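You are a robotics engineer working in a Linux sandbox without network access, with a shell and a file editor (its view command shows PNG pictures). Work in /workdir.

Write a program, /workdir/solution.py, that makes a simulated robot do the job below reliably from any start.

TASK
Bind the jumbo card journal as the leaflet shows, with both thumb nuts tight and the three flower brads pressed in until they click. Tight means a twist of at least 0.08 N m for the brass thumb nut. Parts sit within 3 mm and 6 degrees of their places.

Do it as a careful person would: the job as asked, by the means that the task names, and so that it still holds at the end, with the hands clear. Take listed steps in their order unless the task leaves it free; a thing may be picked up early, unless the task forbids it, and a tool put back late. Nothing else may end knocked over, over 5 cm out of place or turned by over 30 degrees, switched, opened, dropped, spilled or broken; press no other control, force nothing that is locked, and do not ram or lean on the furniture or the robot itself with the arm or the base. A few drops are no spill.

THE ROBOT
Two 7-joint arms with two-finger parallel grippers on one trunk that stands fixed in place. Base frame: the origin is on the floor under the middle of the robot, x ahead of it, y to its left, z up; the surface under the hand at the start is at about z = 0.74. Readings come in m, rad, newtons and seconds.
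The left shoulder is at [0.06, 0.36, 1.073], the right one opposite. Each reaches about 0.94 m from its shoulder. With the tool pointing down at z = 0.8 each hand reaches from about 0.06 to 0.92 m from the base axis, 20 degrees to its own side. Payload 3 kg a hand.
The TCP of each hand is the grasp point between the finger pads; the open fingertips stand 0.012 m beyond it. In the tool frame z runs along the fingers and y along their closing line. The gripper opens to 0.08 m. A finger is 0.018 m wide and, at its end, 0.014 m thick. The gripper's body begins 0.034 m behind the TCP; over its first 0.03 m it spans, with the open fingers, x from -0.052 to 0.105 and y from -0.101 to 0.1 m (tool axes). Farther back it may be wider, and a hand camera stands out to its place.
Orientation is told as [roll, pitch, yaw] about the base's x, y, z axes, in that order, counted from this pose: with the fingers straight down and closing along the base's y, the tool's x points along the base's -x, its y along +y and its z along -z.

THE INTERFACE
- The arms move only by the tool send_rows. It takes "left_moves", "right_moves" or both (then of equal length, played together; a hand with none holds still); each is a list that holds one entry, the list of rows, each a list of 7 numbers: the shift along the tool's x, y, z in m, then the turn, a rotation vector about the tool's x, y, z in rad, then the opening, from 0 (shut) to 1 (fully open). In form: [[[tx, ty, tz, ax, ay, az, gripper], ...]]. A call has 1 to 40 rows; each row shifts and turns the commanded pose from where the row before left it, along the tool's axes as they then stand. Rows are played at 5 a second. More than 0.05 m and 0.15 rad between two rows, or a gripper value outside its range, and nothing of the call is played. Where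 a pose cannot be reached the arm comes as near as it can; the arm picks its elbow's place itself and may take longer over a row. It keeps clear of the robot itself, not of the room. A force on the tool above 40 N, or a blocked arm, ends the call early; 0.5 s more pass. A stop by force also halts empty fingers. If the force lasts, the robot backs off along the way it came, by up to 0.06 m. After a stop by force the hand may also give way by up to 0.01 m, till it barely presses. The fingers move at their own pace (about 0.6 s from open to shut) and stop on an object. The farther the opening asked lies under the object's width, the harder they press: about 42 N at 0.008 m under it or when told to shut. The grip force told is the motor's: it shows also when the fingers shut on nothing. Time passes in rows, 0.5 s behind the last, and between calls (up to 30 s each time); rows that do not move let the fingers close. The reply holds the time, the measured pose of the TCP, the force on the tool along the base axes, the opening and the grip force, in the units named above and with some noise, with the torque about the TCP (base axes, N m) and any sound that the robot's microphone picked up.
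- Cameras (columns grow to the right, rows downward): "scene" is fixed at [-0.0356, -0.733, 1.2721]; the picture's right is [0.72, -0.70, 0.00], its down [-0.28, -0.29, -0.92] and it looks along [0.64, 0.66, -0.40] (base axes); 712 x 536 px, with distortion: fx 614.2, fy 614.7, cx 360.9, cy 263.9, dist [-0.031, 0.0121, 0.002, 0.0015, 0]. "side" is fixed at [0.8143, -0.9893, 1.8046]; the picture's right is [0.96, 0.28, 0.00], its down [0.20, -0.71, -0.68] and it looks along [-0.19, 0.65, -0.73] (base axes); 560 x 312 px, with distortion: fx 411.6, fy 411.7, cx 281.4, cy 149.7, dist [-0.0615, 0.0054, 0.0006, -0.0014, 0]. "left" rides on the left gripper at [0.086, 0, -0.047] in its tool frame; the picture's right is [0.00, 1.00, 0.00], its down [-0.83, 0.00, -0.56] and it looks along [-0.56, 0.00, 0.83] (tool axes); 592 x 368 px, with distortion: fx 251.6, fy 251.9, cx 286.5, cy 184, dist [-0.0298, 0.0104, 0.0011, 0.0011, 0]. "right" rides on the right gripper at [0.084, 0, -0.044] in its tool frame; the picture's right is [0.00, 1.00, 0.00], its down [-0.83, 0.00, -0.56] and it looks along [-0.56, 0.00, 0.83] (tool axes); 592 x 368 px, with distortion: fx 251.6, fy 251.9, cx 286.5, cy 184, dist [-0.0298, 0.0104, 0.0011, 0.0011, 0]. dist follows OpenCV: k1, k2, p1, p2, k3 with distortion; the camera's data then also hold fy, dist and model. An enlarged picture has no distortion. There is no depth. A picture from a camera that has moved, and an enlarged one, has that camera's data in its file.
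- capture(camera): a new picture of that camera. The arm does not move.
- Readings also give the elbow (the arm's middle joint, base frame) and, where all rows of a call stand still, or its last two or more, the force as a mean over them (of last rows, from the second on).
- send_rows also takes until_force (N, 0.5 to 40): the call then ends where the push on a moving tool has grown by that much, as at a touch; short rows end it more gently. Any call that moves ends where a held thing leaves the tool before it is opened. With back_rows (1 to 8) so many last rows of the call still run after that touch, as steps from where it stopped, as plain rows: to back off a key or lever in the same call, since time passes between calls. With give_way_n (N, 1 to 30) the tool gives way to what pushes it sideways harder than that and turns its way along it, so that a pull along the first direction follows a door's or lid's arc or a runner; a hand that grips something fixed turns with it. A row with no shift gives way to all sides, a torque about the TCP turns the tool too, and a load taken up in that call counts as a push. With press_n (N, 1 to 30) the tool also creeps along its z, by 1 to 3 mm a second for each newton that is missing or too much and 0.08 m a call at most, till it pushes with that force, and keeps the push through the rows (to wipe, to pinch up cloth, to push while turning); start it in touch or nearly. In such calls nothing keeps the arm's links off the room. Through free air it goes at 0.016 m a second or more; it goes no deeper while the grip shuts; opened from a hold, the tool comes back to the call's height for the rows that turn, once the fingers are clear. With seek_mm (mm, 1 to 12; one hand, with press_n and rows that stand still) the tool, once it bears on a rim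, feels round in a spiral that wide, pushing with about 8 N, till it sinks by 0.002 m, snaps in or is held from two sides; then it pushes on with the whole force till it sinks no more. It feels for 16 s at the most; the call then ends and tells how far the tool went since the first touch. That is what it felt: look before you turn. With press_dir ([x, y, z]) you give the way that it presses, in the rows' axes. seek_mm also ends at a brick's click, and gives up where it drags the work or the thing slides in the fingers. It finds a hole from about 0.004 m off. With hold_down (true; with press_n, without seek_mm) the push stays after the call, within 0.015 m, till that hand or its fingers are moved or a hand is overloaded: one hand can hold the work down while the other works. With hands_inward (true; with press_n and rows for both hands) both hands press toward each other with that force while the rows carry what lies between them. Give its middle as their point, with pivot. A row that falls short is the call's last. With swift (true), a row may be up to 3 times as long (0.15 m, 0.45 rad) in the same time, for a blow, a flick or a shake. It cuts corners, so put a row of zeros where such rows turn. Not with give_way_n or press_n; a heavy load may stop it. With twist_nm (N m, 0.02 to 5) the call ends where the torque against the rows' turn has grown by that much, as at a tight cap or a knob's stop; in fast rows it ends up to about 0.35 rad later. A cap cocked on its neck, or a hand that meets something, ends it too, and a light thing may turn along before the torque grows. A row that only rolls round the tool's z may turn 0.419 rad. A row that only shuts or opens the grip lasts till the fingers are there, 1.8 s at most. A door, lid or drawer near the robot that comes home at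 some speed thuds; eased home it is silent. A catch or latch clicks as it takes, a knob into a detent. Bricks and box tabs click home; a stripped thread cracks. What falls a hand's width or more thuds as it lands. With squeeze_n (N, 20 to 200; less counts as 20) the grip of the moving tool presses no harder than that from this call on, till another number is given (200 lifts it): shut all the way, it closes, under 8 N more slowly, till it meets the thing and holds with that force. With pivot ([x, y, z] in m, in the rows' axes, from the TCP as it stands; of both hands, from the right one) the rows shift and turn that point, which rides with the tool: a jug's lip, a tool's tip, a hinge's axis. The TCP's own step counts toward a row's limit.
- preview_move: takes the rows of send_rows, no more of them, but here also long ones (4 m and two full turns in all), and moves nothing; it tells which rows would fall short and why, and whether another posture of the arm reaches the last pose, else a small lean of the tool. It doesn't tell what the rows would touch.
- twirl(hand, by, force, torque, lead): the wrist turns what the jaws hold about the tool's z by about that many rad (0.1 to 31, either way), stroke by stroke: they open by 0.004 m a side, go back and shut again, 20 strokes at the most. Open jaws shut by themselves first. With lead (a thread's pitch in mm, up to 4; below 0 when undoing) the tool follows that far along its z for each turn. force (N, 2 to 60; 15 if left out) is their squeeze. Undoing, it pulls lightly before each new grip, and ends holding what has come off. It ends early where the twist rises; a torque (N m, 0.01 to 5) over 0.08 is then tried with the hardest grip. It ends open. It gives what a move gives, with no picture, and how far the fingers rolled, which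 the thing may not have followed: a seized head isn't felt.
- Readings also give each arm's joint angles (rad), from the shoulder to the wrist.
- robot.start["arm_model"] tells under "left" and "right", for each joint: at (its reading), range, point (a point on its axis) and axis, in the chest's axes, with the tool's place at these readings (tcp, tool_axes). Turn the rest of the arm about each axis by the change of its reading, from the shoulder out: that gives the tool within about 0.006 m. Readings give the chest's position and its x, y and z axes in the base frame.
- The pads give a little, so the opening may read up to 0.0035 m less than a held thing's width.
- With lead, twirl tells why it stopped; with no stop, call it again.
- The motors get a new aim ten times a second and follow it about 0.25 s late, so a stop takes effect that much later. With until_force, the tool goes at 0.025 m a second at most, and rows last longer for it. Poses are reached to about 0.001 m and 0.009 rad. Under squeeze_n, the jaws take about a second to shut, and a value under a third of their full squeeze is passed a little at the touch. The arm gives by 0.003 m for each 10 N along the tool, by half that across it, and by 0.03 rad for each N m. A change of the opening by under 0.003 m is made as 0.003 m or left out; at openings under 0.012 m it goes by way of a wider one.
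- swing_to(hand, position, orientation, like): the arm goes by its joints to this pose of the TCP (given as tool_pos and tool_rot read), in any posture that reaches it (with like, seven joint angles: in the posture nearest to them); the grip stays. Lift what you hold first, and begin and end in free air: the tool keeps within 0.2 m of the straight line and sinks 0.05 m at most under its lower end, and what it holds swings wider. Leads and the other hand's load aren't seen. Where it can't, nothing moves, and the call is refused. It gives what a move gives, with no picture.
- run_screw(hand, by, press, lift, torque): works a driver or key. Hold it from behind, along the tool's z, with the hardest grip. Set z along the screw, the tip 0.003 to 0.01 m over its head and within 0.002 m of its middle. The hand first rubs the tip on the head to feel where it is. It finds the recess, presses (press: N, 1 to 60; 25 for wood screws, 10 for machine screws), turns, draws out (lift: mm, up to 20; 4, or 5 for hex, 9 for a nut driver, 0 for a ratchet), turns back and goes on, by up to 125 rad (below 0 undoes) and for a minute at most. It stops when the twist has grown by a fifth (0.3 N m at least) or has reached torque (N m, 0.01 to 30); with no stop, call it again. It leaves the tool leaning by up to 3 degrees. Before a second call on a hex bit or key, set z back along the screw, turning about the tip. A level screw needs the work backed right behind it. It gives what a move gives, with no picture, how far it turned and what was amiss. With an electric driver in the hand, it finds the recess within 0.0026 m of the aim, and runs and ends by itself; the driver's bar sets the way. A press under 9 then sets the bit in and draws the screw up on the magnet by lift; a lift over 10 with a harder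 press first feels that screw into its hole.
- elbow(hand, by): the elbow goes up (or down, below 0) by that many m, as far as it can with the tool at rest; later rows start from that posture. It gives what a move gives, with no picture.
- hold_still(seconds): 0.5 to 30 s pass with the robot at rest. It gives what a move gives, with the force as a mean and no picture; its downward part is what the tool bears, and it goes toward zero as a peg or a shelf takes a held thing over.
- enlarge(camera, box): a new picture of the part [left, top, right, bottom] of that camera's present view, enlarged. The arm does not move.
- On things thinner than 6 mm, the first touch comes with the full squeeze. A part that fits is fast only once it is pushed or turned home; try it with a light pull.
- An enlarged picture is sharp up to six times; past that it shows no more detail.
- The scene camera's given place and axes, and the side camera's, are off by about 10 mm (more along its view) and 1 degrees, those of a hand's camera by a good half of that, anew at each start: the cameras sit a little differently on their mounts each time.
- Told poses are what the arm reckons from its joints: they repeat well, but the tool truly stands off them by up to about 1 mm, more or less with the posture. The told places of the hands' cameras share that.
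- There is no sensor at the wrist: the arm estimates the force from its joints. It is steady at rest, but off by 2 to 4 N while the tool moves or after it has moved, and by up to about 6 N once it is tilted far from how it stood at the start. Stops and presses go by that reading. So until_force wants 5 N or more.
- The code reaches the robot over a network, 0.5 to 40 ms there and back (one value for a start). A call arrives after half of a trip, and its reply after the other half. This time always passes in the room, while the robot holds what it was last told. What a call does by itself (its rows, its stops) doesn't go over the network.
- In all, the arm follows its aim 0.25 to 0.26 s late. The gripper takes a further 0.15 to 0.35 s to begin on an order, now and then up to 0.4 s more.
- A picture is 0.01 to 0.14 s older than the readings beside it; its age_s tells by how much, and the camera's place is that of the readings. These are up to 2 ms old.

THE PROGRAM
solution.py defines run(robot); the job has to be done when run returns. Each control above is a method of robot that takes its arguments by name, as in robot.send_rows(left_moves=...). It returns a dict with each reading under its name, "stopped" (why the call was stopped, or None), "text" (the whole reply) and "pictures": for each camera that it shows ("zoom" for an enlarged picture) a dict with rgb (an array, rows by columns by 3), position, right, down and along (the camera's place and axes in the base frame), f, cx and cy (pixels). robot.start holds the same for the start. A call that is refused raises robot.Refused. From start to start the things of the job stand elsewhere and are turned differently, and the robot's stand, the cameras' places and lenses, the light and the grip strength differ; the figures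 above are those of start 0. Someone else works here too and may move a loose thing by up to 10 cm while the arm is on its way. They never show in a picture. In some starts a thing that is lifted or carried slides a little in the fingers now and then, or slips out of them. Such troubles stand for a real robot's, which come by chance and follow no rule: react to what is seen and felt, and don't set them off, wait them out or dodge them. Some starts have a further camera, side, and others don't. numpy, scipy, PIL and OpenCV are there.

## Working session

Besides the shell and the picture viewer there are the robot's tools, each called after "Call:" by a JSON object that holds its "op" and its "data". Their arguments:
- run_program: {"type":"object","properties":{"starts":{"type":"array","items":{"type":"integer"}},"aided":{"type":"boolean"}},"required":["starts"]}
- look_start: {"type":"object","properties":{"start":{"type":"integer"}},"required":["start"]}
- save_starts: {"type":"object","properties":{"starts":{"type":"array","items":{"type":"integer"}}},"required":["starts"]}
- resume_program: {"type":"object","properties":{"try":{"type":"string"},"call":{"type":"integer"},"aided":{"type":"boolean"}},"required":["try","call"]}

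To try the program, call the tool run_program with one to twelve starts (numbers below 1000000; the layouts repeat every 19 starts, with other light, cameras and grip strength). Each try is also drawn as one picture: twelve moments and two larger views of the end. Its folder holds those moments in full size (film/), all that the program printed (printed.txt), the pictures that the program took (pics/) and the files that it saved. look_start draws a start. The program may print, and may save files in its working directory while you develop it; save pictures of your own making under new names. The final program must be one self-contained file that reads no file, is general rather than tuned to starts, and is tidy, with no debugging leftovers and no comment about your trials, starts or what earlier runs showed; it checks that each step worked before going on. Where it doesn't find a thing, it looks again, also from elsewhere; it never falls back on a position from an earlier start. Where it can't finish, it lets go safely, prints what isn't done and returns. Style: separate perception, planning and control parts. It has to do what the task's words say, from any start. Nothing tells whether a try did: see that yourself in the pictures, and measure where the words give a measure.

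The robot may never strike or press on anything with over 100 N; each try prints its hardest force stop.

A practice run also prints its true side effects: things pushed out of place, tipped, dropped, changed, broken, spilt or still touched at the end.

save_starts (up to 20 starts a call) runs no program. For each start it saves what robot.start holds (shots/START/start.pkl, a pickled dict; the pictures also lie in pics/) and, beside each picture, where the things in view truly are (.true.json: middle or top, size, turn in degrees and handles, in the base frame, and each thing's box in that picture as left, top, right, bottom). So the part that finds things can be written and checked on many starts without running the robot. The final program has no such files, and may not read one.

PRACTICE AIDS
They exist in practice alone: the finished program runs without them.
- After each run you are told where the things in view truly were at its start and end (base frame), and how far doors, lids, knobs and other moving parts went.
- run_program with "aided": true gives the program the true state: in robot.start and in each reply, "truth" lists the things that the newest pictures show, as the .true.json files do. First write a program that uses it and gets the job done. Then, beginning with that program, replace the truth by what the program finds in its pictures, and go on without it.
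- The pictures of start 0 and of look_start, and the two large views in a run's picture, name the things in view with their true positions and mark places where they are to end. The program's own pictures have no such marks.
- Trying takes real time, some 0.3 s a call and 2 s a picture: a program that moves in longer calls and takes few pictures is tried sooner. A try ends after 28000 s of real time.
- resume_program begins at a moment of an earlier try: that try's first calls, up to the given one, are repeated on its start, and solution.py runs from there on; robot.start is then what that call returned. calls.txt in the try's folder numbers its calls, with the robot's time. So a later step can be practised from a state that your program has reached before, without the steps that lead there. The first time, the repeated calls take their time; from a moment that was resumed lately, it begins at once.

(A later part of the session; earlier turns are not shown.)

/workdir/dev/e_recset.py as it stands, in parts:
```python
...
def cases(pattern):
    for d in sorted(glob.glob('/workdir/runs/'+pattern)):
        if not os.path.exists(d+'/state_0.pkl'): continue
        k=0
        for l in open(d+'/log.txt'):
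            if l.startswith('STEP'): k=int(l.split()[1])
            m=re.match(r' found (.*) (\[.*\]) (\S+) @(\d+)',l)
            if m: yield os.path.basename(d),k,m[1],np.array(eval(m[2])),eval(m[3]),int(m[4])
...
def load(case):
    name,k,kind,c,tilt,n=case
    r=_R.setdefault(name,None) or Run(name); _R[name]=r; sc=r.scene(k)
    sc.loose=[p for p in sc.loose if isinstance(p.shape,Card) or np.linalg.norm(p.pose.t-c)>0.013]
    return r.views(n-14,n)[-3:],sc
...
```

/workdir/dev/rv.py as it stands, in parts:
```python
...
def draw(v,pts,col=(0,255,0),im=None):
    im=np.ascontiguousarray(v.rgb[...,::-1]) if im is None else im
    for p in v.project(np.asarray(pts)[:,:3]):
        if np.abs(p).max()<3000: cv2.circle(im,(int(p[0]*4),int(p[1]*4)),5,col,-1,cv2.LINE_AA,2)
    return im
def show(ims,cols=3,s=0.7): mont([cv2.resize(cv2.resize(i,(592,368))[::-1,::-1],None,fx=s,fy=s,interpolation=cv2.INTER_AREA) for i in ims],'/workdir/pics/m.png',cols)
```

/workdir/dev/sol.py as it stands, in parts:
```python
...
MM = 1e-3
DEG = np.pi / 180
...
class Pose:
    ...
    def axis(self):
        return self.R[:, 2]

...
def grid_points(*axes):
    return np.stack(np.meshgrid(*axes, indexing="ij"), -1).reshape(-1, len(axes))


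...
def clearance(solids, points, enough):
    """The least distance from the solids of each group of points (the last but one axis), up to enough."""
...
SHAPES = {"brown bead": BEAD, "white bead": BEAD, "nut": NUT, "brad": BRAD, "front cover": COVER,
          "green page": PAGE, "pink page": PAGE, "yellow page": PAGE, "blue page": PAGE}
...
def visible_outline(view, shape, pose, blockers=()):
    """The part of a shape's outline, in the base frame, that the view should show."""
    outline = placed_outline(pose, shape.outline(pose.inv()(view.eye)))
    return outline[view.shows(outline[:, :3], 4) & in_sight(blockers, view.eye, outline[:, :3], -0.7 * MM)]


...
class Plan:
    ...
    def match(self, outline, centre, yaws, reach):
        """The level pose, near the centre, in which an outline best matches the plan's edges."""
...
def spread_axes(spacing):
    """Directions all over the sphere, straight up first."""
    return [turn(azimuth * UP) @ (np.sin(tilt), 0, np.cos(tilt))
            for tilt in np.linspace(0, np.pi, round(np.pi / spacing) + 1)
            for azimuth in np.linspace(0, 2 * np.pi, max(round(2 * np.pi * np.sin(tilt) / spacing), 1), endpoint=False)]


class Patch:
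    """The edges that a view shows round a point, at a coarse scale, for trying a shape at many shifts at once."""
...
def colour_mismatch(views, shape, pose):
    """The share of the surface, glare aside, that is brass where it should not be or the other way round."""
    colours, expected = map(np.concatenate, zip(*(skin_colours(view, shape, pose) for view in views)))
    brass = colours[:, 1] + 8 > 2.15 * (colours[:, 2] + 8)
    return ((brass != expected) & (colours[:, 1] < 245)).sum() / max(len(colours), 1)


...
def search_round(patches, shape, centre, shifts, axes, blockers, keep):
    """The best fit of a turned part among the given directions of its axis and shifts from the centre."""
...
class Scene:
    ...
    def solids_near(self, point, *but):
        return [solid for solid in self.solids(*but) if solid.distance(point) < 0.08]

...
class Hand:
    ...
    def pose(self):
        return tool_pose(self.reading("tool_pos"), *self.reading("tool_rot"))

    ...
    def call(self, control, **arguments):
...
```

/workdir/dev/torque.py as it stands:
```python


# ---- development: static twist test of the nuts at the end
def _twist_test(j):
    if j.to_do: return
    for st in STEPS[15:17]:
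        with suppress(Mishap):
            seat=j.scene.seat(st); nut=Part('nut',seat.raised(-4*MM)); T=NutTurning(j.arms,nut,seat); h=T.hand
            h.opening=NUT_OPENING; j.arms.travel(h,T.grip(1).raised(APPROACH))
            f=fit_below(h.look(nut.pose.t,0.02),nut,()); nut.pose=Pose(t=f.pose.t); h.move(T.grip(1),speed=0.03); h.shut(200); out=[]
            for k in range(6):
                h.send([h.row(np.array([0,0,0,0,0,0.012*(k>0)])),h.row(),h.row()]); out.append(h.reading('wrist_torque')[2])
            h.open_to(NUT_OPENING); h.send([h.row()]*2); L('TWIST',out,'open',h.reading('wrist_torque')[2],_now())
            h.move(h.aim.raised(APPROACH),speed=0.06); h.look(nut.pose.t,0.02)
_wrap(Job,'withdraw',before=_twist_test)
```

Call:
{"op": "run_program", "data": {"starts": [57,50,56,73,64,39,41,42,43,46,47,51], "aided": true}}

```text
start 57: the program ran to its end; ended at 1811 s after 1558 calls; force stops 1, the hardest at 56 N; side effects: none; picture: runs/017_start57/film.png
truly, at the start (base frame, m): brown spacer bead middle [0.685, -0.13, 0.754], turned -90.0 degrees; brown spacer bead middle [0.57, -0.091, 0.754], turned -130.0 degrees; green fern page middle [0.549, 0.11, 0.753], turned -78.0 degrees; white spacer bead middle [0.685, -0.214, 0.754], turned -90.0 degrees; white spacer bead middle [0.605, -0.029, 0.754], turned -178.0 degrees; pink aster page middle [0.787, 0.25, 0.755], turned -90.0 degrees; brown spacer bead middle [0.871, -0.413, 0.744], turned 63.0 degrees; brown spacer bead middle [0.523, -0.102, 0.744], turned 71.0 degrees; yellow daisy page middle [0.572, 0.282, 0.755], turned 83.0 degrees; white spacer bead middle [0.685, -0.172, 0.754], turned -90.0 degrees; white spacer bead middle [0.467, -0.058,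 0.744], turned -45.0 degrees; blue finch page middle [0.787, 0.115, 0.755], turned -90.0 degrees; brown spacer bead middle [0.464, -0.167, 0.744], turned 93.0 degrees; brown spacer bead middle [0.487, -0.24, 0.744], turned 51.0 degrees; front cover middle [0.787, -0.18, 0.764], turned -90.0 degrees; brass thumb nut middle [0.813, -0.364, 0.757], turned 95.0 degrees
truly, at the end (base frame, m): brown spacer bead middle [0.403, 0.085, 0.747], turned -24.0 degrees; brown spacer bead middle [0.394, 0.013, 0.747], turned -87.0 degrees; green fern page middle [0.44, 0.043, 0.757], turned -8.0 degrees; white spacer bead middle [0.402, 0.085, 0.778], turned 3.0 degrees; white spacer bead middle [0.403, 0.085, 0.757], turned -35.0 degrees; pink aster page middle [0.44, 0.043, 0.767], turned -7.0 degrees; brown spacer bead middle [0.393, 0.013, 0.789], turned 179.0 degrees; brown spacer bead middle [0.403, 0.085, 0.768], turned -131.0 degrees; yellow daisy page middle [0.44, 0.043, 0.777], turned -8.0 degrees; white spacer bead middle [0.393, 0.013, 0.757], turned -21.0 degrees; white spacer bead middle [0.393, 0.013, 0.778], turned -2.0 degrees; blue finch page middle [0.44, 0.043, 0.788], turned -8.0 degrees; brown spacer bead middle [0.393, 0.013, 0.768], turned 132.0 degrees; brown spacer bead middle [0.402, 0.085, 0.789], turned 126.0 degrees; front cover middle [0.44, 0.044, 0.799], turned -8.0 degrees; brass thumb nut middle [0.402, 0.085, 0.809], turned 63.0 degrees
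Stopped (nut: its place is not to be seen). Not done: nut, nut, brad, brad, brad.

start 50: the program ran to its end; ended at 2069 s after 1744 calls; force stops 1, the hardest at 68 N; side effects: none; picture: runs/017_start50/film.png
truly, at the start (base frame, m): brown spacer bead middle [0.685, -0.03, 0.754], turned -90.0 degrees; brown spacer bead middle [0.469, -0.058, 0.744], turned 161.0 degrees; green fern page middle [0.566, 0.17, 0.755], turned 85.0 degrees; white spacer bead middle [0.67, -0.069, 0.754], turned 85.0 degrees; white spacer bead middle [0.592, 0.089, 0.754], turned 79.0 degrees; pink aster page middle [0.842, 0.385, 0.755], turned -72.0 degrees; brown spacer bead middle [0.805, -0.165, 0.754], turned -100.0 degrees; brown spacer bead middle [0.572, -0.09, 0.754], turned -180.0 degrees; yellow daisy page middle [0.597, 0.358, 0.755], turned 110.0 degrees; white spacer bead middle [0.806, 0.066, 0.754], turned 65.0 degrees; white spacer bead middle [0.646, 0.262, 0.754], turned -96.0 degrees; blue finch page middle [0.787, 0.215, 0.755], turned -90.0 degrees; brown spacer bead middle [0.652, -0.32, 0.744], turned 21.0 degrees; brown spacer bead middle [0.465, 0.042, 0.744], turned 151.0 degrees; front cover middle [0.787, -0.08, 0.764], turned -90.0 degrees; brass thumb nut middle [0.863, -0.264, 0.757], turned -57.0 degrees
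truly, at the end (base frame, m): brown spacer bead middle [0.4, 0.092, 0.747], turned -3.0 degrees; brown spacer bead middle [0.354, 0.037, 0.768], turned -91.0 degrees; green fern page middle [0.41, 0.037, 0.757], turned -40.0 degrees; white spacer bead middle [0.4, 0.092, 0.778], turned -178.0 degrees; white spacer bead middle [0.4, 0.092, 0.757], turned 135.0 degrees; pink aster page middle [0.41, 0.038, 0.767], turned -40.0 degrees; brown spacer bead middle [0.4, 0.092, 0.79], turned -58.0 degrees; brown spacer bead middle [0.399, 0.092, 0.768], turned -67.0 degrees; yellow daisy page middle [0.409, 0.038, 0.778], turned -40.0 degrees; white spacer bead middle [0.354, 0.038, 0.78], turned 117.0 degrees; white spacer bead middle [0.354, 0.037, 0.757], turned -32.0 degrees; blue finch page middle [0.409, 0.038, 0.792], turned -41.0 degrees; brown spacer bead middle [0.354, 0.038, 0.802], turned 142.0 degrees; brown spacer bead middle [0.354, 0.038, 0.747], turned -112.0 degrees; front cover middle [0.483, 0.06, 0.779], turned -48.0 degrees; brass thumb nut middle [0.508, 0.115, 0.749], turned 13.0 degrees
Stopped (nut: its place is not to be seen). Not done: nut, nut, brad, brad, brad.

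start 56: the program ran to its end; ended at 1411 s after 1122 calls; force stops 0; side effects: none; picture: runs/017_start56/film.png
truly, at the start (base frame, m): brown spacer bead middle [0.839, -0.104, 0.754], turned -83.0 degrees; brown spacer bead middle [0.603, -0.217, 0.754], turned -3.0 degrees; green fern page middle [0.643, 0.115, 0.755], turned -90.0 degrees; white spacer bead middle [0.81, -0.041, 0.754], turned -38.0 degrees; white spacer bead middle [0.599, -0.043, 0.754], turned -48.0 degrees; pink aster page middle [0.823, 0.282, 0.755], turned -164.0 degrees; brown spacer bead middle [0.824, -0.373, 0.754], turned 53.0 degrees; brown spacer bead middle [0.555, 0.183, 0.744], turned 125.0 degrees; yellow daisy page middle [0.59, 0.314, 0.755], turned -90.0 degrees; white spacer bead middle [0.702, -0.202, 0.754], turned -2.0 degrees; white spacer bead middle [0.457, -0.168, 0.744], turned -125.0 degrees; blue finch page middle [0.787, 0.115, 0.755], turned -90.0 degrees; brown spacer bead middle [0.627, -0.28, 0.754], turned -104.0 degrees; brown spacer bead middle [0.516, -0.186, 0.744], turned -64.0 degrees; front cover middle [0.787, -0.18, 0.764], turned -90.0 degrees; brass thumb nut middle [0.706, -0.275, 0.757], turned 172.0 degrees
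truly, at the end (base frame, m): brown spacer bead middle [0.68, 0.013, 0.757], turned -34.0 degrees; brown spacer bead middle [0.752, 0.013, 0.778], turned -36.0 degrees; green fern page middle [0.716, -0.03, 0.767], turned -90.0 degrees; white spacer bead middle [0.68, 0.013, 0.767], turned -10.0 degrees; white spacer bead middle [0.752, 0.012, 0.767], turned 11.0 degrees; pink aster page middle [0.716, -0.03, 0.777], turned -90.0 degrees; brown spacer bead middle [0.68, 0.013, 0.799], turned 37.0 degrees; brown spacer bead middle [0.752, 0.012, 0.757], turned 94.0 degrees; yellow daisy page middle [0.716, -0.03, 0.787], turned -90.0 degrees; white spacer bead middle [0.752, 0.013, 0.788], turned 4.0 degrees; white spacer bead middle [0.68, 0.013, 0.788], turned -66.0 degrees; blue finch page middle [0.716, -0.029, 0.798], turned -90.0 degrees; brown spacer bead middle [0.751, 0.012, 0.799], turned -104.0 degrees; brown spacer bead middle [0.68, 0.013, 0.778], turned 10.0 degrees; front cover middle [0.715, -0.03, 0.809], turned -91.0 degrees; brass thumb nut middle [0.751, 0.012, 0.814], turned 129.0 degrees
The journal is bound: both nuts are tight and the three brads have clicked.

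start 73: the program ran to its end; ended at 1635 s after 1313 calls; force stops 0; side effects: none; picture: runs/017_start73/film.png
truly, at the start (base frame, m): brown spacer bead middle [0.821, 0.19, 0.754], turned -41.0 degrees; brown spacer bead middle [0.499, 0.125, 0.744], turned 88.0 degrees; green fern page middle [0.557, 0.292, 0.754], turned 18.0 degrees; white spacer bead middle [0.685, -0.064, 0.754], turned -90.0 degrees; white spacer bead middle [0.554, 0.041, 0.747], turned 92.0 degrees; pink aster page middle [0.847, 0.457, 0.755], turned 16.0 degrees; brown spacer bead middle [0.86, -0.244, 0.754], turned -166.0 degrees; brown spacer bead middle [0.554, 0.184, 0.747], turned 88.0 degrees; yellow daisy page middle [0.637, 0.486, 0.755], turned 7.0 degrees; white spacer bead middle [0.861, 0.09, 0.754], turned 157.0 degrees; white spacer bead middle [0.518, -0.012, 0.744], turned -85.0 degrees; blue finch page middle [0.787, 0.265, 0.755], turned -90.0 degrees; brown spacer bead middle [0.635, -0.261, 0.744], turned -49.0 degrees; brown spacer bead middle [0.624, 0.168, 0.754], turned 63.0 degrees; front cover middle [0.787, -0.03, 0.764], turned -90.0 degrees; brass thumb nut middle [0.806, -0.164, 0.757], turned 141.0 degrees
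truly, at the end (base frame, m): brown spacer bead middle [0.751, 0.162, 0.778], turned -42.0 degrees; brown spacer bead middle [0.751, 0.162, 0.757], turned 144.0 degrees; green fern page middle [0.715, 0.119, 0.767], turned -90.0 degrees; white spacer bead middle [0.751, 0.162, 0.767], turned -37.0 degrees; white spacer bead middle [0.679, 0.162, 0.788], turned -12.0 degrees; pink aster page middle [0.714, 0.119, 0.777], turned -90.0 degrees; brown spacer bead middle [0.75, 0.162, 0.799], turned -84.0 degrees; brown spacer bead middle [0.679, 0.162, 0.799], turned 27.0 degrees; yellow daisy page middle [0.715, 0.119, 0.787], turned -90.0 degrees; white spacer bead middle [0.751, 0.162, 0.788], turned -68.0 degrees; white spacer bead middle [0.679, 0.161, 0.767], turned -9.0 degrees; blue finch page middle [0.715, 0.119, 0.798], turned -90.0 degrees; brown spacer bead middle [0.679, 0.162, 0.757], turned 56.0 degrees; front cover middle [0.715, 0.119, 0.809], turned -90.0 degrees; brass thumb nut middle [0.751, 0.162, 0.814], turned -171.0 degrees; brass thumb nut middle [0.679, 0.162, 0.814], turned -34.0 degrees
The journal is bound: both nuts are tight and the three brads have clicked.

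start 64: the program ran to its end; ended at 1510 s after 1159 calls; force stops 0; side effects: none; picture: runs/017_start64/film.png
truly, at the start (base frame, m): brown spacer bead middle [0.813, -0.111, 0.754], turned 55.0 degrees; brown spacer bead middle [0.446, -0.404, 0.744], turned 1.0 degrees; green fern page middle [0.631, 0.06, 0.755], turned -173.0 degrees; white spacer bead middle [0.833, -0.044, 0.754], turned 92.0 degrees; white spacer bead middle [0.397, -0.301, 0.744], turned -142.0 degrees; pink aster page middle [0.856, 0.235, 0.755], turned -150.0 degrees; brown spacer bead middle [0.83, -0.314, 0.754], turned -15.0 degrees; brown spacer bead middle [0.554, -0.082, 0.744], turned -40.0 degrees; yellow daisy page middle [0.578, 0.244, 0.755], turned 20.0 degrees; white spacer bead middle [0.854, -0.126, 0.754], turned 20.0 degrees; white spacer bead middle [0.494, 0.031, 0.744], turned -130.0 degrees; blue finch page middle [0.787, 0.065, 0.755], turned -90.0 degrees; brown spacer bead middle [0.568, -0.463, 0.744], turned 136.0 degrees; brown spacer bead middle [0.477, -0.04, 0.744], turned -163.0 degrees; front cover middle [0.787, -0.23, 0.764], turned -90.0 degrees; brass thumb nut middle [0.876, -0.369, 0.749], turned 165.0 degrees
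truly, at the end (base frame, m): brown spacer bead middle [0.752, -0.037, 0.757], turned 69.0 degrees; green fern page middle [0.715, -0.08, 0.767], turned -90.0 degrees; white spacer bead middle [0.68, -0.037, 0.767], turned 8.0 degrees; pink aster page middle [0.715, -0.08, 0.777], turned -90.0 degrees; brown spacer bead middle [0.679, -0.037, 0.778], turned -39.0 degrees; brown spacer bead middle [0.679, -0.037, 0.757], turned -9.0 degrees; yellow daisy page middle [0.715, -0.079, 0.787], turned -90.0 degrees; white spacer bead middle [0.68, -0.037, 0.788], turned 21.0 degrees; white spacer bead middle [0.751, -0.037, 0.767], turned 169.0 degrees; blue finch page middle [0.716, -0.079, 0.798], turned -90.0 degrees; brown spacer bead middle [0.752, -0.037, 0.778], turned 144.0 degrees; front cover middle [0.715, -0.079, 0.809], turned -90.0 degrees; brass thumb nut middle [0.752, -0.037, 0.814], turned 144.0 degrees; brass thumb nut middle [0.68, -0.037, 0.814], turned 50.0 degrees; flower brad middle [0.674, -0.09, 0.806], turned -43.0 degrees; flower brad middle [0.674, -0.065, 0.806], turned 76.0 degrees
The journal is bound: both nuts are tight and the three brads have clicked.

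start 39: the program ran to its end; ended at 1401 s after 1158 calls; force stops 0; side effects: none; picture: runs/017_start39/film.png
truly, at the start (base frame, m): brown spacer bead middle [0.748, -0.236, 0.754], turned 104.0 degrees; brown spacer bead middle [0.602, -0.236, 0.744], turned -122.0 degrees; green fern page middle [0.612, 0.035, 0.755], turned 174.0 degrees; white spacer bead middle [0.716, -0.267, 0.754], turned -15.0 degrees; white spacer bead middle [0.616, -0.172, 0.754], turned -163.0 degrees; pink aster page middle [0.832, 0.244, 0.755], turned 12.0 degrees; brown spacer bead middle [0.77, -0.438, 0.754], turned 116.0 degrees; brown spacer bead middle [0.477, -0.198, 0.744], turned 144.0 degrees; yellow daisy page middle [0.638, 0.211, 0.755], turned -130.0 degrees; white spacer bead middle [0.725, 0.003, 0.754], turned -82.0 degrees; white spacer bead middle [0.567, -0.403, 0.744], turned 168.0 degrees; blue finch page middle [0.837, 0.065, 0.755], turned -90.0 degrees; brown spacer bead middle [0.521, -0.032, 0.744], turned -17.0 degrees; brown spacer bead middle [0.675, -0.117, 0.754], turned -157.0 degrees; front cover middle [0.837, -0.23, 0.764], turned -90.0 degrees; brass thumb nut middle [0.723, -0.462, 0.75], turned -1.0 degrees
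truly, at the end (base frame, m): brown spacer bead middle [0.729, -0.037, 0.757], turned 100.0 degrees; brown spacer bead middle [0.729, -0.037, 0.778], turned -90.0 degrees; green fern page middle [0.765, -0.08, 0.767], turned -90.0 degrees; white spacer bead middle [0.801, -0.038, 0.788], turned -40.0 degrees; white spacer bead middle [0.729, -0.038, 0.767], turned 165.0 degrees; pink aster page middle [0.765, -0.08, 0.777], turned -90.0 degrees; brown spacer bead middle [0.73, -0.037, 0.799], turned 115.0 degrees; brown spacer bead middle [0.801, -0.038, 0.799], turned 95.0 degrees; yellow daisy page middle [0.766, -0.08, 0.787], turned -90.0 degrees; white spacer bead middle [0.801, -0.037, 0.767], turned -158.0 degrees; white spacer bead middle [0.73, -0.037, 0.788], turned 164.0 degrees; blue finch page middle [0.766, -0.08, 0.798], turned -90.0 degrees; brown spacer bead middle [0.801, -0.038, 0.778], turned -62.0 degrees; brown spacer bead middle [0.801, -0.038, 0.757], turned -142.0 degrees; front cover middle [0.764, -0.08, 0.809], turned -90.0 degrees; brass thumb nut middle [0.729, -0.037, 0.814], turned -98.0 degrees
The journal is bound: both nuts are tight and the three brads have clicked.

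start 41: the program ran to its end; ended at 1345 s after 1130 calls; force stops 0; side effects: none; picture: runs/017_start41/film.png
truly, at the start (base frame, m): brown spacer bead middle [0.681, 0.1, 0.754], turned 103.0 degrees; brown spacer bead middle [0.527, -0.1, 0.744], turned -166.0 degrees; green fern page middle [0.558, 0.155, 0.754], turned 15.0 degrees; white spacer bead middle [0.805, -0.093, 0.754], turned 94.0 degrees; white spacer bead middle [0.395, -0.337, 0.744], turned 141.0 degrees; pink aster page middle [0.873, 0.321, 0.754], turned -146.0 degrees; brown spacer bead middle [0.702, -0.334, 0.754], turned 176.0 degrees; brown spacer bead middle [0.493, -0.012, 0.744], turned -180.0 degrees; yellow daisy page middle [0.609, 0.327, 0.755], turned 26.0 degrees; white spacer bead middle [0.881, -0.083, 0.744], turned -154.0 degrees; white spacer bead middle [0.627, -0.184, 0.754], turned 85.0 degrees; blue finch page middle [0.787, 0.115, 0.755], turned -90.0 degrees; brown spacer bead middle [0.451, -0.352, 0.744], turned -21.0 degrees; brown spacer bead middle [0.424, -0.073, 0.744], turned -2.0 degrees; front cover middle [0.787, -0.18, 0.764], turned -90.0 degrees; brass thumb nut middle [0.819, -0.357, 0.757], turned -21.0 degrees
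truly, at the end (base frame, m): brown spacer bead middle [0.751, 0.013, 0.757], turned 147.0 degrees; brown spacer bead middle [0.751, 0.013, 0.778], turned -113.0 degrees; green fern page middle [0.715, -0.03, 0.767], turned -91.0 degrees; white spacer bead middle [0.752, 0.013, 0.767], turned 101.0 degrees; pink aster page middle [0.715, -0.029, 0.777], turned -90.0 degrees; brown spacer bead middle [0.751, 0.013, 0.799], turned 144.0 degrees; brown spacer bead middle [0.68, 0.012, 0.757], turned -119.0 degrees; yellow daisy page middle [0.715, -0.029, 0.787], turned -91.0 degrees; white spacer bead middle [0.68, 0.013, 0.788], turned 104.0 degrees; white spacer bead middle [0.679, 0.013, 0.767], turned 50.0 degrees; blue finch page middle [0.715, -0.029, 0.798], turned -90.0 degrees; brown spacer bead middle [0.68, 0.013, 0.778], turned 58.0 degrees; front cover middle [0.716, -0.03, 0.809], turned -91.0 degrees; brass thumb nut middle [0.751, 0.012, 0.814], turned -6.0 degrees; brass thumb nut middle [0.679, 0.013, 0.814], turned -27.0 degrees; flower brad middle [0.674, -0.065, 0.806], turned -12.0 degrees
The journal is bound: both nuts are tight and the three brads have clicked.

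start 42: the program ran to its end; ended at 2091 s after 1735 calls; force stops 0; side effects: none; picture: runs/017_start42/film.png
truly, at the start (base frame, m): brown spacer bead middle [0.625, -0.087, 0.754], turned 163.0 degrees; brown spacer bead middle [0.458, -0.025, 0.744], turned 156.0 degrees; green fern page middle [0.538, 0.163, 0.755], turned -88.0 degrees; white spacer bead middle [0.779, 0.002, 0.754], turned 61.0 degrees; white spacer bead middle [0.547, 0.014, 0.754], turned 99.0 degrees; pink aster page middle [0.783, 0.358, 0.755], turned 130.0 degrees; brown spacer bead middle [0.707, -0.346, 0.754], turned 179.0 degrees; brown spacer bead middle [0.504, -0.068, 0.744], turned -57.0 degrees; yellow daisy page middle [0.524, 0.359, 0.755], turned 93.0 degrees; white spacer bead middle [0.63, -0.157, 0.754], turned -166.0 degrees; white spacer bead middle [0.499, -0.183, 0.744], turned -156.0 degrees; blue finch page middle [0.737, 0.165, 0.755], turned -90.0 degrees; brown spacer bead middle [0.531, -0.336, 0.754], turned 155.0 degrees; brown spacer bead middle [0.481, -0.273, 0.744], turned 143.0 degrees; front cover middle [0.737, -0.13, 0.764], turned -90.0 degrees; brass thumb nut middle [0.653, -0.247, 0.757], turned 89.0 degrees
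truly, at the end (base frame, m): brown spacer bead middle [0.701, 0.064, 0.757], turned -144.0 degrees; green fern page middle [0.667, 0.02, 0.767], turned -89.0 degrees; white spacer bead middle [0.63, 0.062, 0.767], turned 111.0 degrees; white spacer bead middle [0.63, 0.063, 0.788], turned 144.0 degrees; pink aster page middle [0.667, 0.021, 0.777], turned -89.0 degrees; brown spacer bead middle [0.702, 0.064, 0.799], turned 165.0 degrees; brown spacer bead middle [0.63, 0.062, 0.757], turned -24.0 degrees; yellow daisy page middle [0.667, 0.021, 0.787], turned -89.0 degrees; white spacer bead middle [0.701, 0.063, 0.767], turned 165.0 degrees; blue finch page middle [0.667, 0.021, 0.798], turned -89.0 degrees; front cover middle [0.667, 0.021, 0.809], turned -89.0 degrees; brass thumb nut middle [0.702, 0.063, 0.814], turned 55.0 degrees; brass thumb nut middle [0.63, 0.063, 0.814], turned 23.0 degrees; flower brad middle [0.626, 0.009, 0.806], turned 103.0 degrees; flower brad middle [0.5, 0.038, 0.746], turned -124.0 degrees; flower brad middle [0.626, 0.034, 0.806], turned -79.0 degrees
Stopped (brad: it is not found where a hand can take it). Not done: brad.

start 43: the program ran to its end; ended at 1391 s after 1101 calls; force stops 0; side effects: none; picture: runs/017_start43/film.png
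truly, at the start (base frame, m): brown spacer bead middle [0.666, -0.033, 0.754], turned -76.0 degrees; brown spacer bead middle [0.658, -0.248, 0.754], turned -148.0 degrees; green fern page middle [0.643, 0.215, 0.755], turned -90.0 degrees; white spacer bead middle [0.817, 0.016, 0.754], turned -121.0 degrees; white spacer bead middle [0.585, -0.028, 0.754], turned -103.0 degrees; pink aster page middle [0.798, 0.383, 0.755], turned -131.0 degrees; brown spacer bead middle [0.693, -0.237, 0.754], turned -17.0 degrees; brown spacer bead middle [0.441, -0.064, 0.744], turned 122.0 degrees; yellow daisy page middle [0.612, 0.432, 0.755], turned -33.0 degrees; white spacer bead middle [0.853, 0.057, 0.754], turned 101.0 degrees; white spacer bead middle [0.585, -0.13, 0.754], turned -23.0 degrees; blue finch page middle [0.787, 0.215, 0.755], turned -90.0 degrees; brown spacer bead middle [0.503, -0.06, 0.744], turned -114.0 degrees; brown spacer bead middle [0.533, 0.015, 0.744], turned 126.0 degrees; front cover middle [0.787, -0.08, 0.764], turned -90.0 degrees; brass thumb nut middle [0.752, -0.264, 0.757], turned -112.0 degrees
truly, at the end (base frame, m): brown spacer bead middle [0.752, 0.113, 0.757], turned -32.0 degrees; brown spacer bead middle [0.679, 0.113, 0.799], turned -157.0 degrees; green fern page middle [0.716, 0.07, 0.767], turned -91.0 degrees; white spacer bead middle [0.679, 0.113, 0.767], turned -79.0 degrees; white spacer bead middle [0.751, 0.113, 0.767], turned -56.0 degrees; pink aster page middle [0.716, 0.071, 0.777], turned -90.0 degrees; brown spacer bead middle [0.751, 0.112, 0.799], turned -38.0 degrees; brown spacer bead middle [0.68, 0.113, 0.778], turned -158.0 degrees; yellow daisy page middle [0.716, 0.071, 0.787], turned -90.0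 degrees; white spacer bead middle [0.68, 0.113, 0.788], turned -101.0 degrees; white spacer bead middle [0.751, 0.112, 0.788], turned 37.0 degrees; blue finch page middle [0.715, 0.07, 0.798], turned -90.0 degrees; brown spacer bead middle [0.752, 0.113, 0.778], turned -54.0 degrees; brown spacer bead middle [0.68, 0.113, 0.757], turned 171.0 degrees; front cover middle [0.715, 0.07, 0.809], turned -90.0 degrees; brass thumb nut middle [0.751, 0.112, 0.814], turned -53.0 degrees
The journal is bound: both nuts are tight and the three brads have clicked.

start 46: the program ran to its end; ended at 1442 s after 1134 calls; force stops 0; side effects: none; picture: runs/017_start46/film.png
truly, at the start (base frame, m): brown spacer bead middle [0.802, 0.115, 0.754], turned -134.0 degrees; brown spacer bead middle [0.419, 0.152, 0.744], turned -61.0 degrees; green fern page middle [0.593, 0.265, 0.755], turned -90.0 degrees; white spacer bead middle [0.71, 0.045, 0.754], turned -87.0 degrees; white spacer bead middle [0.419, -0.091, 0.744], turned -10.0 degrees; pink aster page middle [0.784, 0.483, 0.755], turned 141.0 degrees; brown spacer bead middle [0.661, -0.162, 0.754], turned -128.0 degrees; brown spacer bead middle [0.576, 0.119, 0.754], turned 65.0 degrees; yellow daisy page middle [0.522, 0.44, 0.755], turned 47.0 degrees; white spacer bead middle [0.824, 0.058, 0.747], turned 94.0 degrees; white spacer bead middle [0.46, 0.081, 0.744], turned -44.0 degrees; blue finch page middle [0.737, 0.265, 0.755], turned -90.0 degrees; brown spacer bead middle [0.558, -0.058, 0.754], turned -177.0 degrees; brown spacer bead middle [0.43, 0.209, 0.744], turned 46.0 degrees; front cover middle [0.737, -0.03, 0.764], turned -90.0 degrees; brass thumb nut middle [0.727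, -0.108, 0.757], turned -86.0 degrees
truly, at the end (base frame, m): brown spacer bead middle [0.701, 0.162, 0.799], turned -129.0 degrees; brown spacer bead middle [0.63, 0.162, 0.778], turned -112.0 degrees; green fern page middle [0.666, 0.12, 0.767], turned -90.0 degrees; white spacer bead middle [0.702, 0.162, 0.767], turned -12.0 degrees; white spacer bead middle [0.701, 0.162, 0.788], turned 65.0 degrees; pink aster page middle [0.666, 0.12, 0.777], turned -90.0 degrees; brown spacer bead middle [0.629, 0.162, 0.799], turned -142.0 degrees; brown spacer bead middle [0.63, 0.162, 0.757], turned 70.0 degrees; yellow daisy page middle [0.665, 0.12, 0.787], turned -90.0 degrees; white spacer bead middle [0.63, 0.162, 0.788], turned 25.0 degrees; white spacer bead middle [0.63, 0.162, 0.767], turned -101.0 degrees; blue finch page middle [0.666, 0.12, 0.798], turned -90.0 degrees; brown spacer bead middle [0.702, 0.162, 0.757], turned -102.0 degrees; brown spacer bead middle [0.701, 0.162, 0.778], turned 92.0 degrees; front cover middle [0.665, 0.119, 0.809], turned -89.0 degrees; brass thumb nut middle [0.701, 0.162, 0.814], turned -39.0 degrees
The journal is bound: both nuts are tight and the three brads have clicked.

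start 47: the program ran to its end; ended at 1286 s after 1034 calls; force stops 0; side effects: none; picture: runs/017_start47/film.png
truly, at the start (base frame, m): brown spacer bead middle [0.629, -0.094, 0.754], turned -76.0 degrees; brown spacer bead middle [0.56, 0.043, 0.754], turned 169.0 degrees; green fern page middle [0.593, 0.165, 0.755], turned -90.0 degrees; white spacer bead middle [0.759, 0.045, 0.754], turned 44.0 degrees; white spacer bead middle [0.384, -0.237, 0.744], turned -22.0 degrees; pink aster page middle [0.728, 0.327, 0.755], turned 83.0 degrees; brown spacer bead middle [0.691, -0.357, 0.748], turned -16.0 degrees; brown spacer bead middle [0.473, 0.048, 0.744], turned -50.0 degrees; yellow daisy page middle [0.569, 0.331, 0.755], turned -169.0 degrees; white spacer bead middle [0.623, -0.147, 0.754], turned 38.0 degrees; white spacer bead middle [0.502, 0.192, 0.747], turned -83.0 degrees; blue finch page middle [0.737, 0.165, 0.755], turned -90.0 degrees; brown spacer bead middle [0.571, -0.282, 0.754], turned -14.0 degrees; brown spacer bead middle [0.46, 0.008, 0.744], turned 54.0 degrees; front cover middle [0.737, -0.13, 0.764], turned -90.0 degrees; brass thumb nut middle [0.683, -0.238, 0.757], turned 33.0 degrees
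truly, at the end (base frame, m): brown spacer bead middle [0.629, 0.061, 0.757], turned -9.0 degrees; brown spacer bead middle [0.701, 0.062, 0.757], turned 125.0 degrees; green fern page middle [0.665, 0.02, 0.767], turned -90.0 degrees; white spacer bead middle [0.701, 0.063, 0.767], turned 80.0 degrees; white spacer bead middle [0.701, 0.063, 0.788], turned -43.0 degrees; pink aster page middle [0.665, 0.02, 0.777], turned -90.0 degrees; brown spacer bead middle [0.629, 0.062, 0.799], turned 112.0 degrees; brown spacer bead middle [0.701, 0.063, 0.778], turned 11.0 degrees; yellow daisy page middle [0.665, 0.019, 0.787], turned -89.0 degrees; white spacer bead middle [0.629, 0.062, 0.767], turned 114.0 degrees; white spacer bead middle [0.629, 0.062, 0.788], turned -51.0 degrees; blue finch page middle [0.666, 0.019, 0.798], turned -89.0 degrees; brown spacer bead middle [0.701, 0.063, 0.799], turned 9.0 degrees; brown spacer bead middle [0.629, 0.062, 0.778], turned 126.0 degrees; front cover middle [0.666, 0.019, 0.809], turned -89.0 degrees; brass thumb nut middle [0.701, 0.062, 0.814], turned 7.0 degrees
The journal is bound: both nuts are tight and the three brads have clicked.

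start 51: the program ran to its end; ended at 1358 s after 1070 calls; force stops 0; side effects: none; picture: runs/017_start51/film.png
truly, at the start (base frame, m): brown spacer bead middle [0.809, 0.029, 0.754], turned 12.0 degrees; brown spacer bead middle [0.582, -0.218, 0.754], turned 5.0 degrees; green fern page middle [0.593, 0.165, 0.755], turned -90.0 degrees; white spacer bead middle [0.615, -0.172, 0.754], turned 85.0 degrees; white spacer bead middle [0.557, 0.035, 0.754], turned 157.0 degrees; pink aster page middle [0.73, 0.357, 0.755], turned 89.0 degrees; brown spacer bead middle [0.655, -0.303, 0.754], turned 26.0 degrees; brown spacer bead middle [0.47, 0.04, 0.744], turned -52.0 degrees; yellow daisy page middle [0.593, 0.3, 0.755], turned -90.0 degrees; white spacer bead middle [0.788, -0.013, 0.754], turned 57.0 degrees; white spacer bead middle [0.502, 0.17, 0.744], turned -82.0 degrees; blue finch page middle [0.737, 0.165, 0.755], turned -90.0 degrees; brown spacer bead middle [0.453, -0.231, 0.744], turned 20.0 degrees; brown spacer bead middle [0.373, -0.111, 0.744], turned 103.0 degrees; front cover middle [0.737, -0.13, 0.764], turned -90.0 degrees; brass thumb nut middle [0.789, -0.29, 0.757], turned 8.0 degrees
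truly, at the end (base frame, m): brown spacer bead middle [0.629, 0.063, 0.799], turned 162.0 degrees; brown spacer bead middle [0.629, 0.063, 0.757], turned 67.0 degrees; green fern page middle [0.664, 0.02, 0.767], turned -91.0 degrees; white spacer bead middle [0.701, 0.063, 0.788], turned 56.0 degrees; white spacer bead middle [0.701, 0.063, 0.767], turned 112.0 degrees; pink aster page middle [0.666, 0.02, 0.777], turned -89.0 degrees; brown spacer bead middle [0.701, 0.063, 0.757], turned 4.0 degrees; yellow daisy page middle [0.666, 0.02, 0.787], turned -89.0 degrees; white spacer bead middle [0.629, 0.062, 0.788], turned 113.0 degrees; white spacer bead middle [0.629, 0.063, 0.767], turned -112.0 degrees; blue finch page middle [0.666, 0.02, 0.798], turned -90.0 degrees; brown spacer bead middle [0.701, 0.063, 0.799], turned -11.0 degrees; brown spacer bead middle [0.629, 0.063, 0.778], turned 177.0 degrees; front cover middle [0.666, 0.02, 0.809], turned -89.0 degrees; brass thumb nut middle [0.701, 0.063, 0.814], turned -5.0 degrees; brass thumb nut middle [0.629, 0.063, 0.814], turned -137.0 degrees
The journal is bound: both nuts are tight and the three brads have clicked.
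```

```bash
cd /workdir; for s in 57 50; do echo == $s; sed -n '/STEP 15/,$p' runs/017_start$s/log.txt | head -24 | cut -c1-150; done
```

```text
== 57
STEP 15 nut @846 t893 w23.1
 try [0.815, -0.365, 0.757] 0.9 R final [-1, 0, 106] [0, 0, 31] c0.7 @846 t893 w23.1
  mark [1.57, -0.65, -1.72] s0.71/95 @856
  below [-1.09, 0.55, 0.26] s0.97/103 @859
  shut 19.7 [0.26, -0.05, 0.12]
  inhand [-0.54, 0.11, 7.03] d [-0.54, 0.11, 0.28] [-0.3, -0.7, -0.0] s0.99/81 @866
  inhand [-0.21, 0.02, 6.79] d [0.33, -0.09, -0.23] [-0.2, -0.2, -0.0] s0.95/79 @868
  lower False [-0.2, 0.1, 1.77] [-0.9, -0.2, 3.0] gap 18.9
  lower False [-0.1, -0.5, 1.87] [-2.4, -1.5, 1.8] gap 18.9
  inhand [-1.29, 0.03, 6.91] d [-1.08, 0.01, 0.12] [0.1, -5.9, -0.0] s0.95/73 @874
  inhand [-1.1, 0.02, 6.82] d [0.19, -0.01, -0.1] [0.1, -0.9, 0.0] s0.97/73 @878
  inhand [-1.2, 0.02, 6.87] d [-0.1, 0.01, 0.06] [-0.0, -0.5, 0.0] s0.96/73 @880
   # 881 send_rows {'until_force': 11.0} {'stopped': "stopped in row 14 (right hand): the force on the tool changed by as much as was asked; the comma
  lower False [0.38, 0.42, 6.9] [-0.6, -1.3, 0.5] gap 18.9
  lower False [1.28, 0.82, 6.7] [0.9, -2.5, 8.7] gap 18.9
  inhand [-1.23, 0.02, 6.87] d [-0.03, -0.01, -0.0] [0.1, -1.1, 0.0] s0.94/73 @886
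  inhand [-1.28, 0.03, 6.9] d [-0.04, 0.01, 0.03] [0.0, -0.1, 0.0] s0.95/73 @888
   # 889 send_rows {'until_force': 11.0} {'stopped': "stopped in row 14 (right hand): the force on the tool changed by as much as was asked; the comma
  lower False [0.92, 0.35, 6.95] [-1.0, -1.9, 0.2] gap 18.9
   # 890 send_rows {'until_force': 11.0} {'stopped': "stopped in row 26 (right hand): the force on the tool changed by as much as was asked; the comma
  lower False [1.52, 0.35, 6.75] [-0.7, 0.0, 1.4] gap 18.9
  MISHAP it does not go into its place @891 t964 w35.3
   # 893 send_rows {} {'stopped': 'stopped in row 20 (right hand): the force on the tool passed its limit at 56 N (the readings are from after the 
  MISHAP the hand was stopped on its way @893 t970 w37.1 [6.58, 3.22, 8.23] [2.7, 0.7, 2.3] [0.665, 0.522, 0.033, 2.035, -0.07, 0.726, 0.047]
== 50
STEP 15 nut @782 t869 w25.9
 try [0.864, -0.265, 0.757] 0.4 R final [0, -14, 15] [0, -14, 30] c4.2 @782 t869 w25.9
  mark [1.29, 0.24, -3.1] s0.78/69 @792
  below [-0.18, -0.06, 0.39] s0.93/104 @796
  shut 18.8 [0.29, 0.03, 0.59]
  inhand [-0.91, 0.05, 8.55] d [-0.91, 0.05, 1.05] [-0.5, -0.4, 0.0] s0.97/85 @803
  inhand [-0.93, -0.08, 8.6] d [-0.02, -0.13, 0.05] [0.3, 0.2, -0.0] s0.93/85 @805
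  lower False [0.18, 0.14, 3.0] [-1.0, -2.8, 5.9] gap 18.8
  lower False [0.48, 0.24, 3.0] [1.5, -0.8, 6.0] gap 18.8
  inhand [-0.89, 0.1, 8.55] d [0.04, 0.18, -0.05] [-0.2, -1.8, 0.0] s0.96/83 @811
  inhand [-0.72, 0.01, 8.4] d [0.17, -0.09, -0.15] [0.4, -0.6, -0.0] s0.90/84 @813
  lower False [-0.1, 0.74, 4.44] [0.3, 0.0, 7.4] gap 18.8
  lower False [1.0, -0.26, 4.44] [1.5, 0.4, 8.0] gap 18.8
  inhand [-0.43, -0.0, 8.23] d [0.29, -0.01, -0.17] [0.4, 2.3, -0.0] s0.94/85 @820
  inhand [-1.06, -0.09, 8.61] d [-0.63, -0.08, 0.38] [0.2, -0.4, -0.0] s0.93/85 @822
  lower False [-0.13, -0.04, 3.9] [-0.2, -0.2, 6.2] gap 18.8
  lower False [0.77, -0.04, 4.0] [2.2, 0.2, 4.5] gap 18.8
  MISHAP it does not go into its place @825 t936 w36.7
   # 827 send_rows {} {'stopped': 'stopped in row 10 (right hand): the force on the tool passed its limit at 68 N (the readings are from after the 
  MISHAP the hand was stopped on its way @827 t939 w37.6 [-0.09, 4.41, 1.44] [-1.6, -1.0, 2.8] [0.517, 0.468, 0.131, 2.307, -0.321, 0.141, 0.248]
 found None [0.495, 0.001, 0.747] None @838
SURVEY @838 t950 w38.2
 found None [0.492, -0.011, 0.747] None @889
 found None [0.47, -0.03, 0.747] None @900
```

```bash
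cd /workdir && for s in 56 73 64 39 41 42 43 46 47 51; do echo == $s; grep -E "MISHAP|CRASH|TWIST" runs/017_start$s/log.txt | cut -c1-130; done; sed -n '/STEP 19/,$p' runs/017_start42/log.txt | grep -vE "found None|mark" | cut -c1-130 | head -30
```

```text
== 56
  MISHAP it no longer lies where it was seen @858 t1049 w39.6
TWIST [0.33, 0.44, 0.36, 0.34, 0.26, 0.31] open 0.21 @1103 t1388 w65.3
TWIST [0.19, 0.21, 0.13, 0.14, 0.1, 0.14] open 0.15 @1118 t1404 w67.5
== 73
  MISHAP it cannot be fitted as it is held @710 t796 w20.2
  MISHAP the hand was stopped on its way @1098 t1383 w57.4 [0.13, -0.13, -0.44] [-1.3, -0.6, -0.9] [0.003, 0.728, 0.492, 1.698, -0
  MISHAP it slipped out of the fingers @1098 t1383 w57.4
TWIST [0.17, 0.13, 0.17, 0.2, 0.19, 0.21] open 0.19 @1294 t1613 w66.6
TWIST [-0.07, 0.0, -0.05, -0.02, 0.05, 0.06] open 0.1 @1309 t1630 w69.5
== 64
  MISHAP it no longer lies where it was seen @217 t201 w4.8
  MISHAP the hand did not arrive @835 t1009 w25.6 [-0.2, 0.2, -0.3] [0.2, 0.8, -1.1] [-2.861, -1.164, 2.7, 1.134, 0.698, 0.618, -3
TWIST [0.07, -0.02, -0.02, 0.01, -0.02, 0.05] open 0.13 @1140 t1486 w65.0
TWIST [0.14, 0.16, 0.11, 0.1, -0.01, 0.04] open 0.03 @1155 t1503 w67.5
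== 39
  MISHAP the hand was stopped on its way @669 t726 w16.5 [0.1, -0.63, -0.2] [0.0, 1.7, -0.6] [0.33, 0.901, 0.058, 1.269, -0.052, 0
  MISHAP it slipped out of the fingers @669 t726 w16.5
  MISHAP it slipped out of the fingers @935 t1082 w36.9
TWIST [0.21, 0.32, 0.49, 0.52, 0.53, 0.53] open 0.22 @1137 t1376 w60.8
TWIST [0.44, 0.61, 0.71, 0.74, 0.71, 0.68] open 0.45 @1153 t1393 w63.5
== 41
  MISHAP it no longer lies where it was seen @461 t489 w11.6
TWIST [0.07, 0.17, 0.25, 0.22, 0.19, 0.21] open 0.01 @1111 t1322 w61.8
TWIST [-0.11, -0.05, -0.01, 0.06, 0.08, 0.16] open -0.02 @1126 t1338 w64.5
== 42
  MISHAP it no longer lies where it was seen @929 t1071 w25.0
== 43
  MISHAP it does not go into its place @802 t886 w27.1
TWIST [0.11, 0.21, 0.23, 0.21, 0.22, 0.21] open 0.1 @1081 t1368 w74.6
TWIST [-0.02, 0.01, 0.13, 0.18, 0.21, 0.22] open 0.04 @1096 t1385 w77.4
== 46
  MISHAP the hand was stopped on its way @946 t1238 w59.0 [0.25, -1.02, -0.51] [-0.6, -1.3, -2.1] [0.637, 0.538, 0.005, 2.03, -0.0
  MISHAP it slipped out of the fingers @946 t1238 w59.0
TWIST [0.17, 0.22, 0.15, 0.19, 0.17, 0.09] open 0.09 @1115 t1419 w67.7
TWIST [-0.08, 0.07, 0.16, 0.09, 0.18, 0.36] open 0.24 @1130 t1436 w70.3
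== 47
TWIST [-0.05, -0.11, -0.06, 0.06, 0.03, -0.01] open -0.13 @1014 t1263 w59.8
TWIST [-0.31, -0.35, -0.21, -0.1, 0.0, 0.02] open -0.11 @1030 t1280 w63.0
== 51
  MISHAP it no longer lies where it was seen @968 t1241 w67.4
TWIST [-0.08, 0.11, 0.18, 0.28, 0.24, 0.21] open -0.07 @1051 t1334 w73.0
TWIST [-0.14, 0.06, 0.15, 0.18, 0.1, 0.07] open -0.14 @1066 t1350 w75.5
STEP 19 brad @1360 t1690 w64.7
SURVEY @1360 t1690 w64.7
SURVEY @1482 t1813 w67.0
SURVEY @1606 t1942 w69.3
END @1735 t2091 w72.0
```

```bash
cd /workdir && for s in 56 73 64 46 47; do echo == $s $(grep -E "twirl|TWIST|SQUARE" runs/017_start$s/log.txt | sed -E 's/.*# ([0-9]+) twirl.*/twirl@\1/; s/(TWIST|SQUARE).*@([0-9]+).*/\1@\2/'); grep nut runs/017_start$s/truth.txt | grep -E "0\.81[345]\)" | awk '{printf "%s:%s%s ", $1,$5,$NF}'; echo; done; python3 - <<'EOF'
import glob,re,numpy as np,collections
D=collections.defaultdict(list)
for f in glob.glob('/workdir/runs/01[67]_*/log.txt'):
    k=-1
    for l in open(f):
        if l.startswith('STEP'): k=int(l.split()[1])
        m=re.match(r'  mark (\[.*\]) s(\S+)/(\d+)',l)
        if m and k>=0 and float(m[2])>.55: D[k].append(eval(m[1])+[float(m[2])])
for k in (0,1,2,6,9,11,12,13,14,15,16,17,19):
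    a=np.array(D[k]); print(k,len(a),a.mean(0).round(2),a.std(0).round(2),'zrange',a[:,2].min(),a[:,2].max())
EOF
grep -E "found" runs/017_start42/log.txt | grep -E "brad|\[0\.(49|5|50)[0-9]*, 0\.0[2-5]" | cut -c1-80
```

```text
== 56 twirl@843 twirl@966 SQUARE@1061 TWIST@1103 TWIST@1118
838:(0.75,-165.0 843:(0.751,129.0 955:(0.75,129.0 966:(0.751,130.0 997:(0.751,129.0 1075:(0.752,129.0 
== 73 twirl@935 twirl@1011 SQUARE@1254 TWIST@1294 TWIST@1309
929:(0.751,-119.0 930:(0.751,-12.0 935:(0.751,-172.0 985:(0.751,-172.0 997:(0.752,-172.0 998:(0.752,-172.0 1011:(0.751,-171.0 1308:(0.751,-171.0 
== 64 twirl@923 twirl@1004 SQUARE@1099 TWIST@1140 TWIST@1155
917:(0.751,-151.0 918:(0.751,-33.0 923:(0.751,144.0 1067:(0.752,144.0 1134:(0.752,145.0 1135:(0.751,145.0 1136:(0.751,145.0 1137:(0.751,144.0 1139:(0.751,144.0 1147:(0.752,144.0 
== 46 twirl@843 twirl@896 SQUARE@1072 TWIST@1115 TWIST@1130
838:(0.701,14.0 843:(0.701,-40.0 871:(0.701,-39.0 873:(0.7,-39.0 882:(0.701,-39.0 
== 47 twirl@816 twirl@867 SQUARE@992 TWIST@1014 TWIST@1030
810:(0.701,66.0 811:(0.7,176.0 812:(0.701,7.0 851:(0.701,7.0 1007:(0.701,8.0 1026:(0.701,8.0 
0 25 [0.08 0.   0.03 0.89] [0.43 0.31 0.55 0.03] zrange -1.82 1.11
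1 26 [-0.15 -0.07  0.22  0.9 ] [0.55 0.26 0.29 0.01] zrange -0.34 0.73
2 48 [-0.28 -0.04  0.33  0.9 ] [0.5  0.54 0.57 0.05] zrange -1.21 1.86
6 27 [-0.11 -0.11  0.04  0.9 ] [0.45 0.46 0.42 0.03] zrange -0.76 0.9
9 24 [-0.03 -0.12  0.12  0.89] [0.72 0.53 0.5  0.04] zrange -0.94 1.09
11 44 [-0.06 -0.03  0.23  0.89] [0.48 0.5  0.52 0.06] zrange -0.9 1.43
12 24 [ 0.04 -0.14  0.06  0.87] [0.57 0.44 0.33 0.04] zrange -0.63 1.07
13 21 [-0.18 -0.27  0.06  0.88] [0.72 0.53 0.41 0.07] zrange -0.62 0.98
14 40 [-0.18 -0.09 -0.05  0.86] [0.75 0.56 0.55 0.07] zrange -1.29 0.91
15 21 [-0.14 -0.22 -0.1   0.84] [0.74 0.51 0.84 0.06] zrange -3.1 1.12
16 20 [ 0.01 -0.05  0.07  0.88] [0.41 0.45 0.37 0.03] zrange -0.57 1.08
17 18 [ 0.34  0.03 -0.06  0.97] [0.86 0.69 0.42 0.08] zrange -0.95 0.99
19 19 [ 1.15  0.1  -0.45  1.  ] [0.85 0.73 0.48 0.  ] zrange -1.43 0.87
 found None [0.498, 0.037, 0.747] None @79
 found brad [0.453, -0.145, 0.749] 0.1 @144
 found brad [0.456, -0.345, 0.749] 0.2 @215
 found None [0.499, 0.051, 0.747] None @239
 found None [0.543, 0.027, 0.757] None @249
 found None [0.529, 0.053, 0.757] None @289
 found None [0.498, 0.055, 0.747] None @349
 found None [0.495, 0.039, 0.747] None @358
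 found None [0.543, 0.031, 0.757] None @368
 found None [0.5, 0.036, 0.747] None @471
 found None [0.498, 0.035, 0.747] None @1409
 found None [0.5, 0.05, 0.747] None @1420
 found None [0.498, 0.054, 0.747] None @1534
 found None [0.495, 0.038, 0.747] None @1545
 found None [0.528, 0.059, 0.757] None @1587
 found None [0.501, 0.035, 0.747] None @1654
 found None [0.499, 0.049, 0.747] None @1665
```

```bash
cd /workdir && cat > dev/e_rec.py <<'EOF'
"""usage: e_rec.py RUN SHAPE call..."""
from e_recset import *
ims=[]; sh=SHAPES[sys.argv[2]]
for case in cases(sys.argv[1]):
    if str(case[5]) not in sys.argv[3:]: continue
    vs,sc=load(case); c=case[3]; b=sc.solids_near(c)
    shifts = MM * grid_points(np.arange(-11, 12), np.arange(-11, 12), np.arange(-12, 13)); shifts = shifts[clearance(b, (c + shifts)[:, None], 2 * MM) > MM]
    f=search_round([Patch(v,c,shifts) for v in vs],sh,c,shifts,spread_axes(12*DEG),b,10); print(f.pose.t.round(4),f.pose.axis.round(2),round(f.support,2),f.count,'colour',round(colour_mismatch(vs,sh,f.pose),2),'sunk',clearance(b,f.pose(sh.points),0.).round(4),sc.board.t)
    ims+=[draw(v,visible_outline(v,sh,f.pose,b)) for v in vs]
show(ims,3,0.65)
EOF
dev/py dev/e_rec.py 017_start42 brad 79 1545; grep -E "found brad" runs/015_start23/log.txt
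```

```text
[0.501  0.0379 0.7473] [-0.05  0.06  1.  ] 0.54 228 colour 0.32 sunk -0.0018 [0.66542918 0.01978042 0.75      ]
[0.501  0.0378 0.7474] [-0.02  0.07  1.  ] 0.5 230 colour 0.3 sunk -0.0016 [0.66542918 0.01978042 0.75      ]
 found brad [0.501, 0.038, 0.749] 1.9 @60
 found brad [0.453, -0.144, 0.749] 0.1 @127
 found brad [0.457, -0.344, 0.749] 0.6 @201
 found brad [0.568, -0.094, 0.757] 39.4 @898
```

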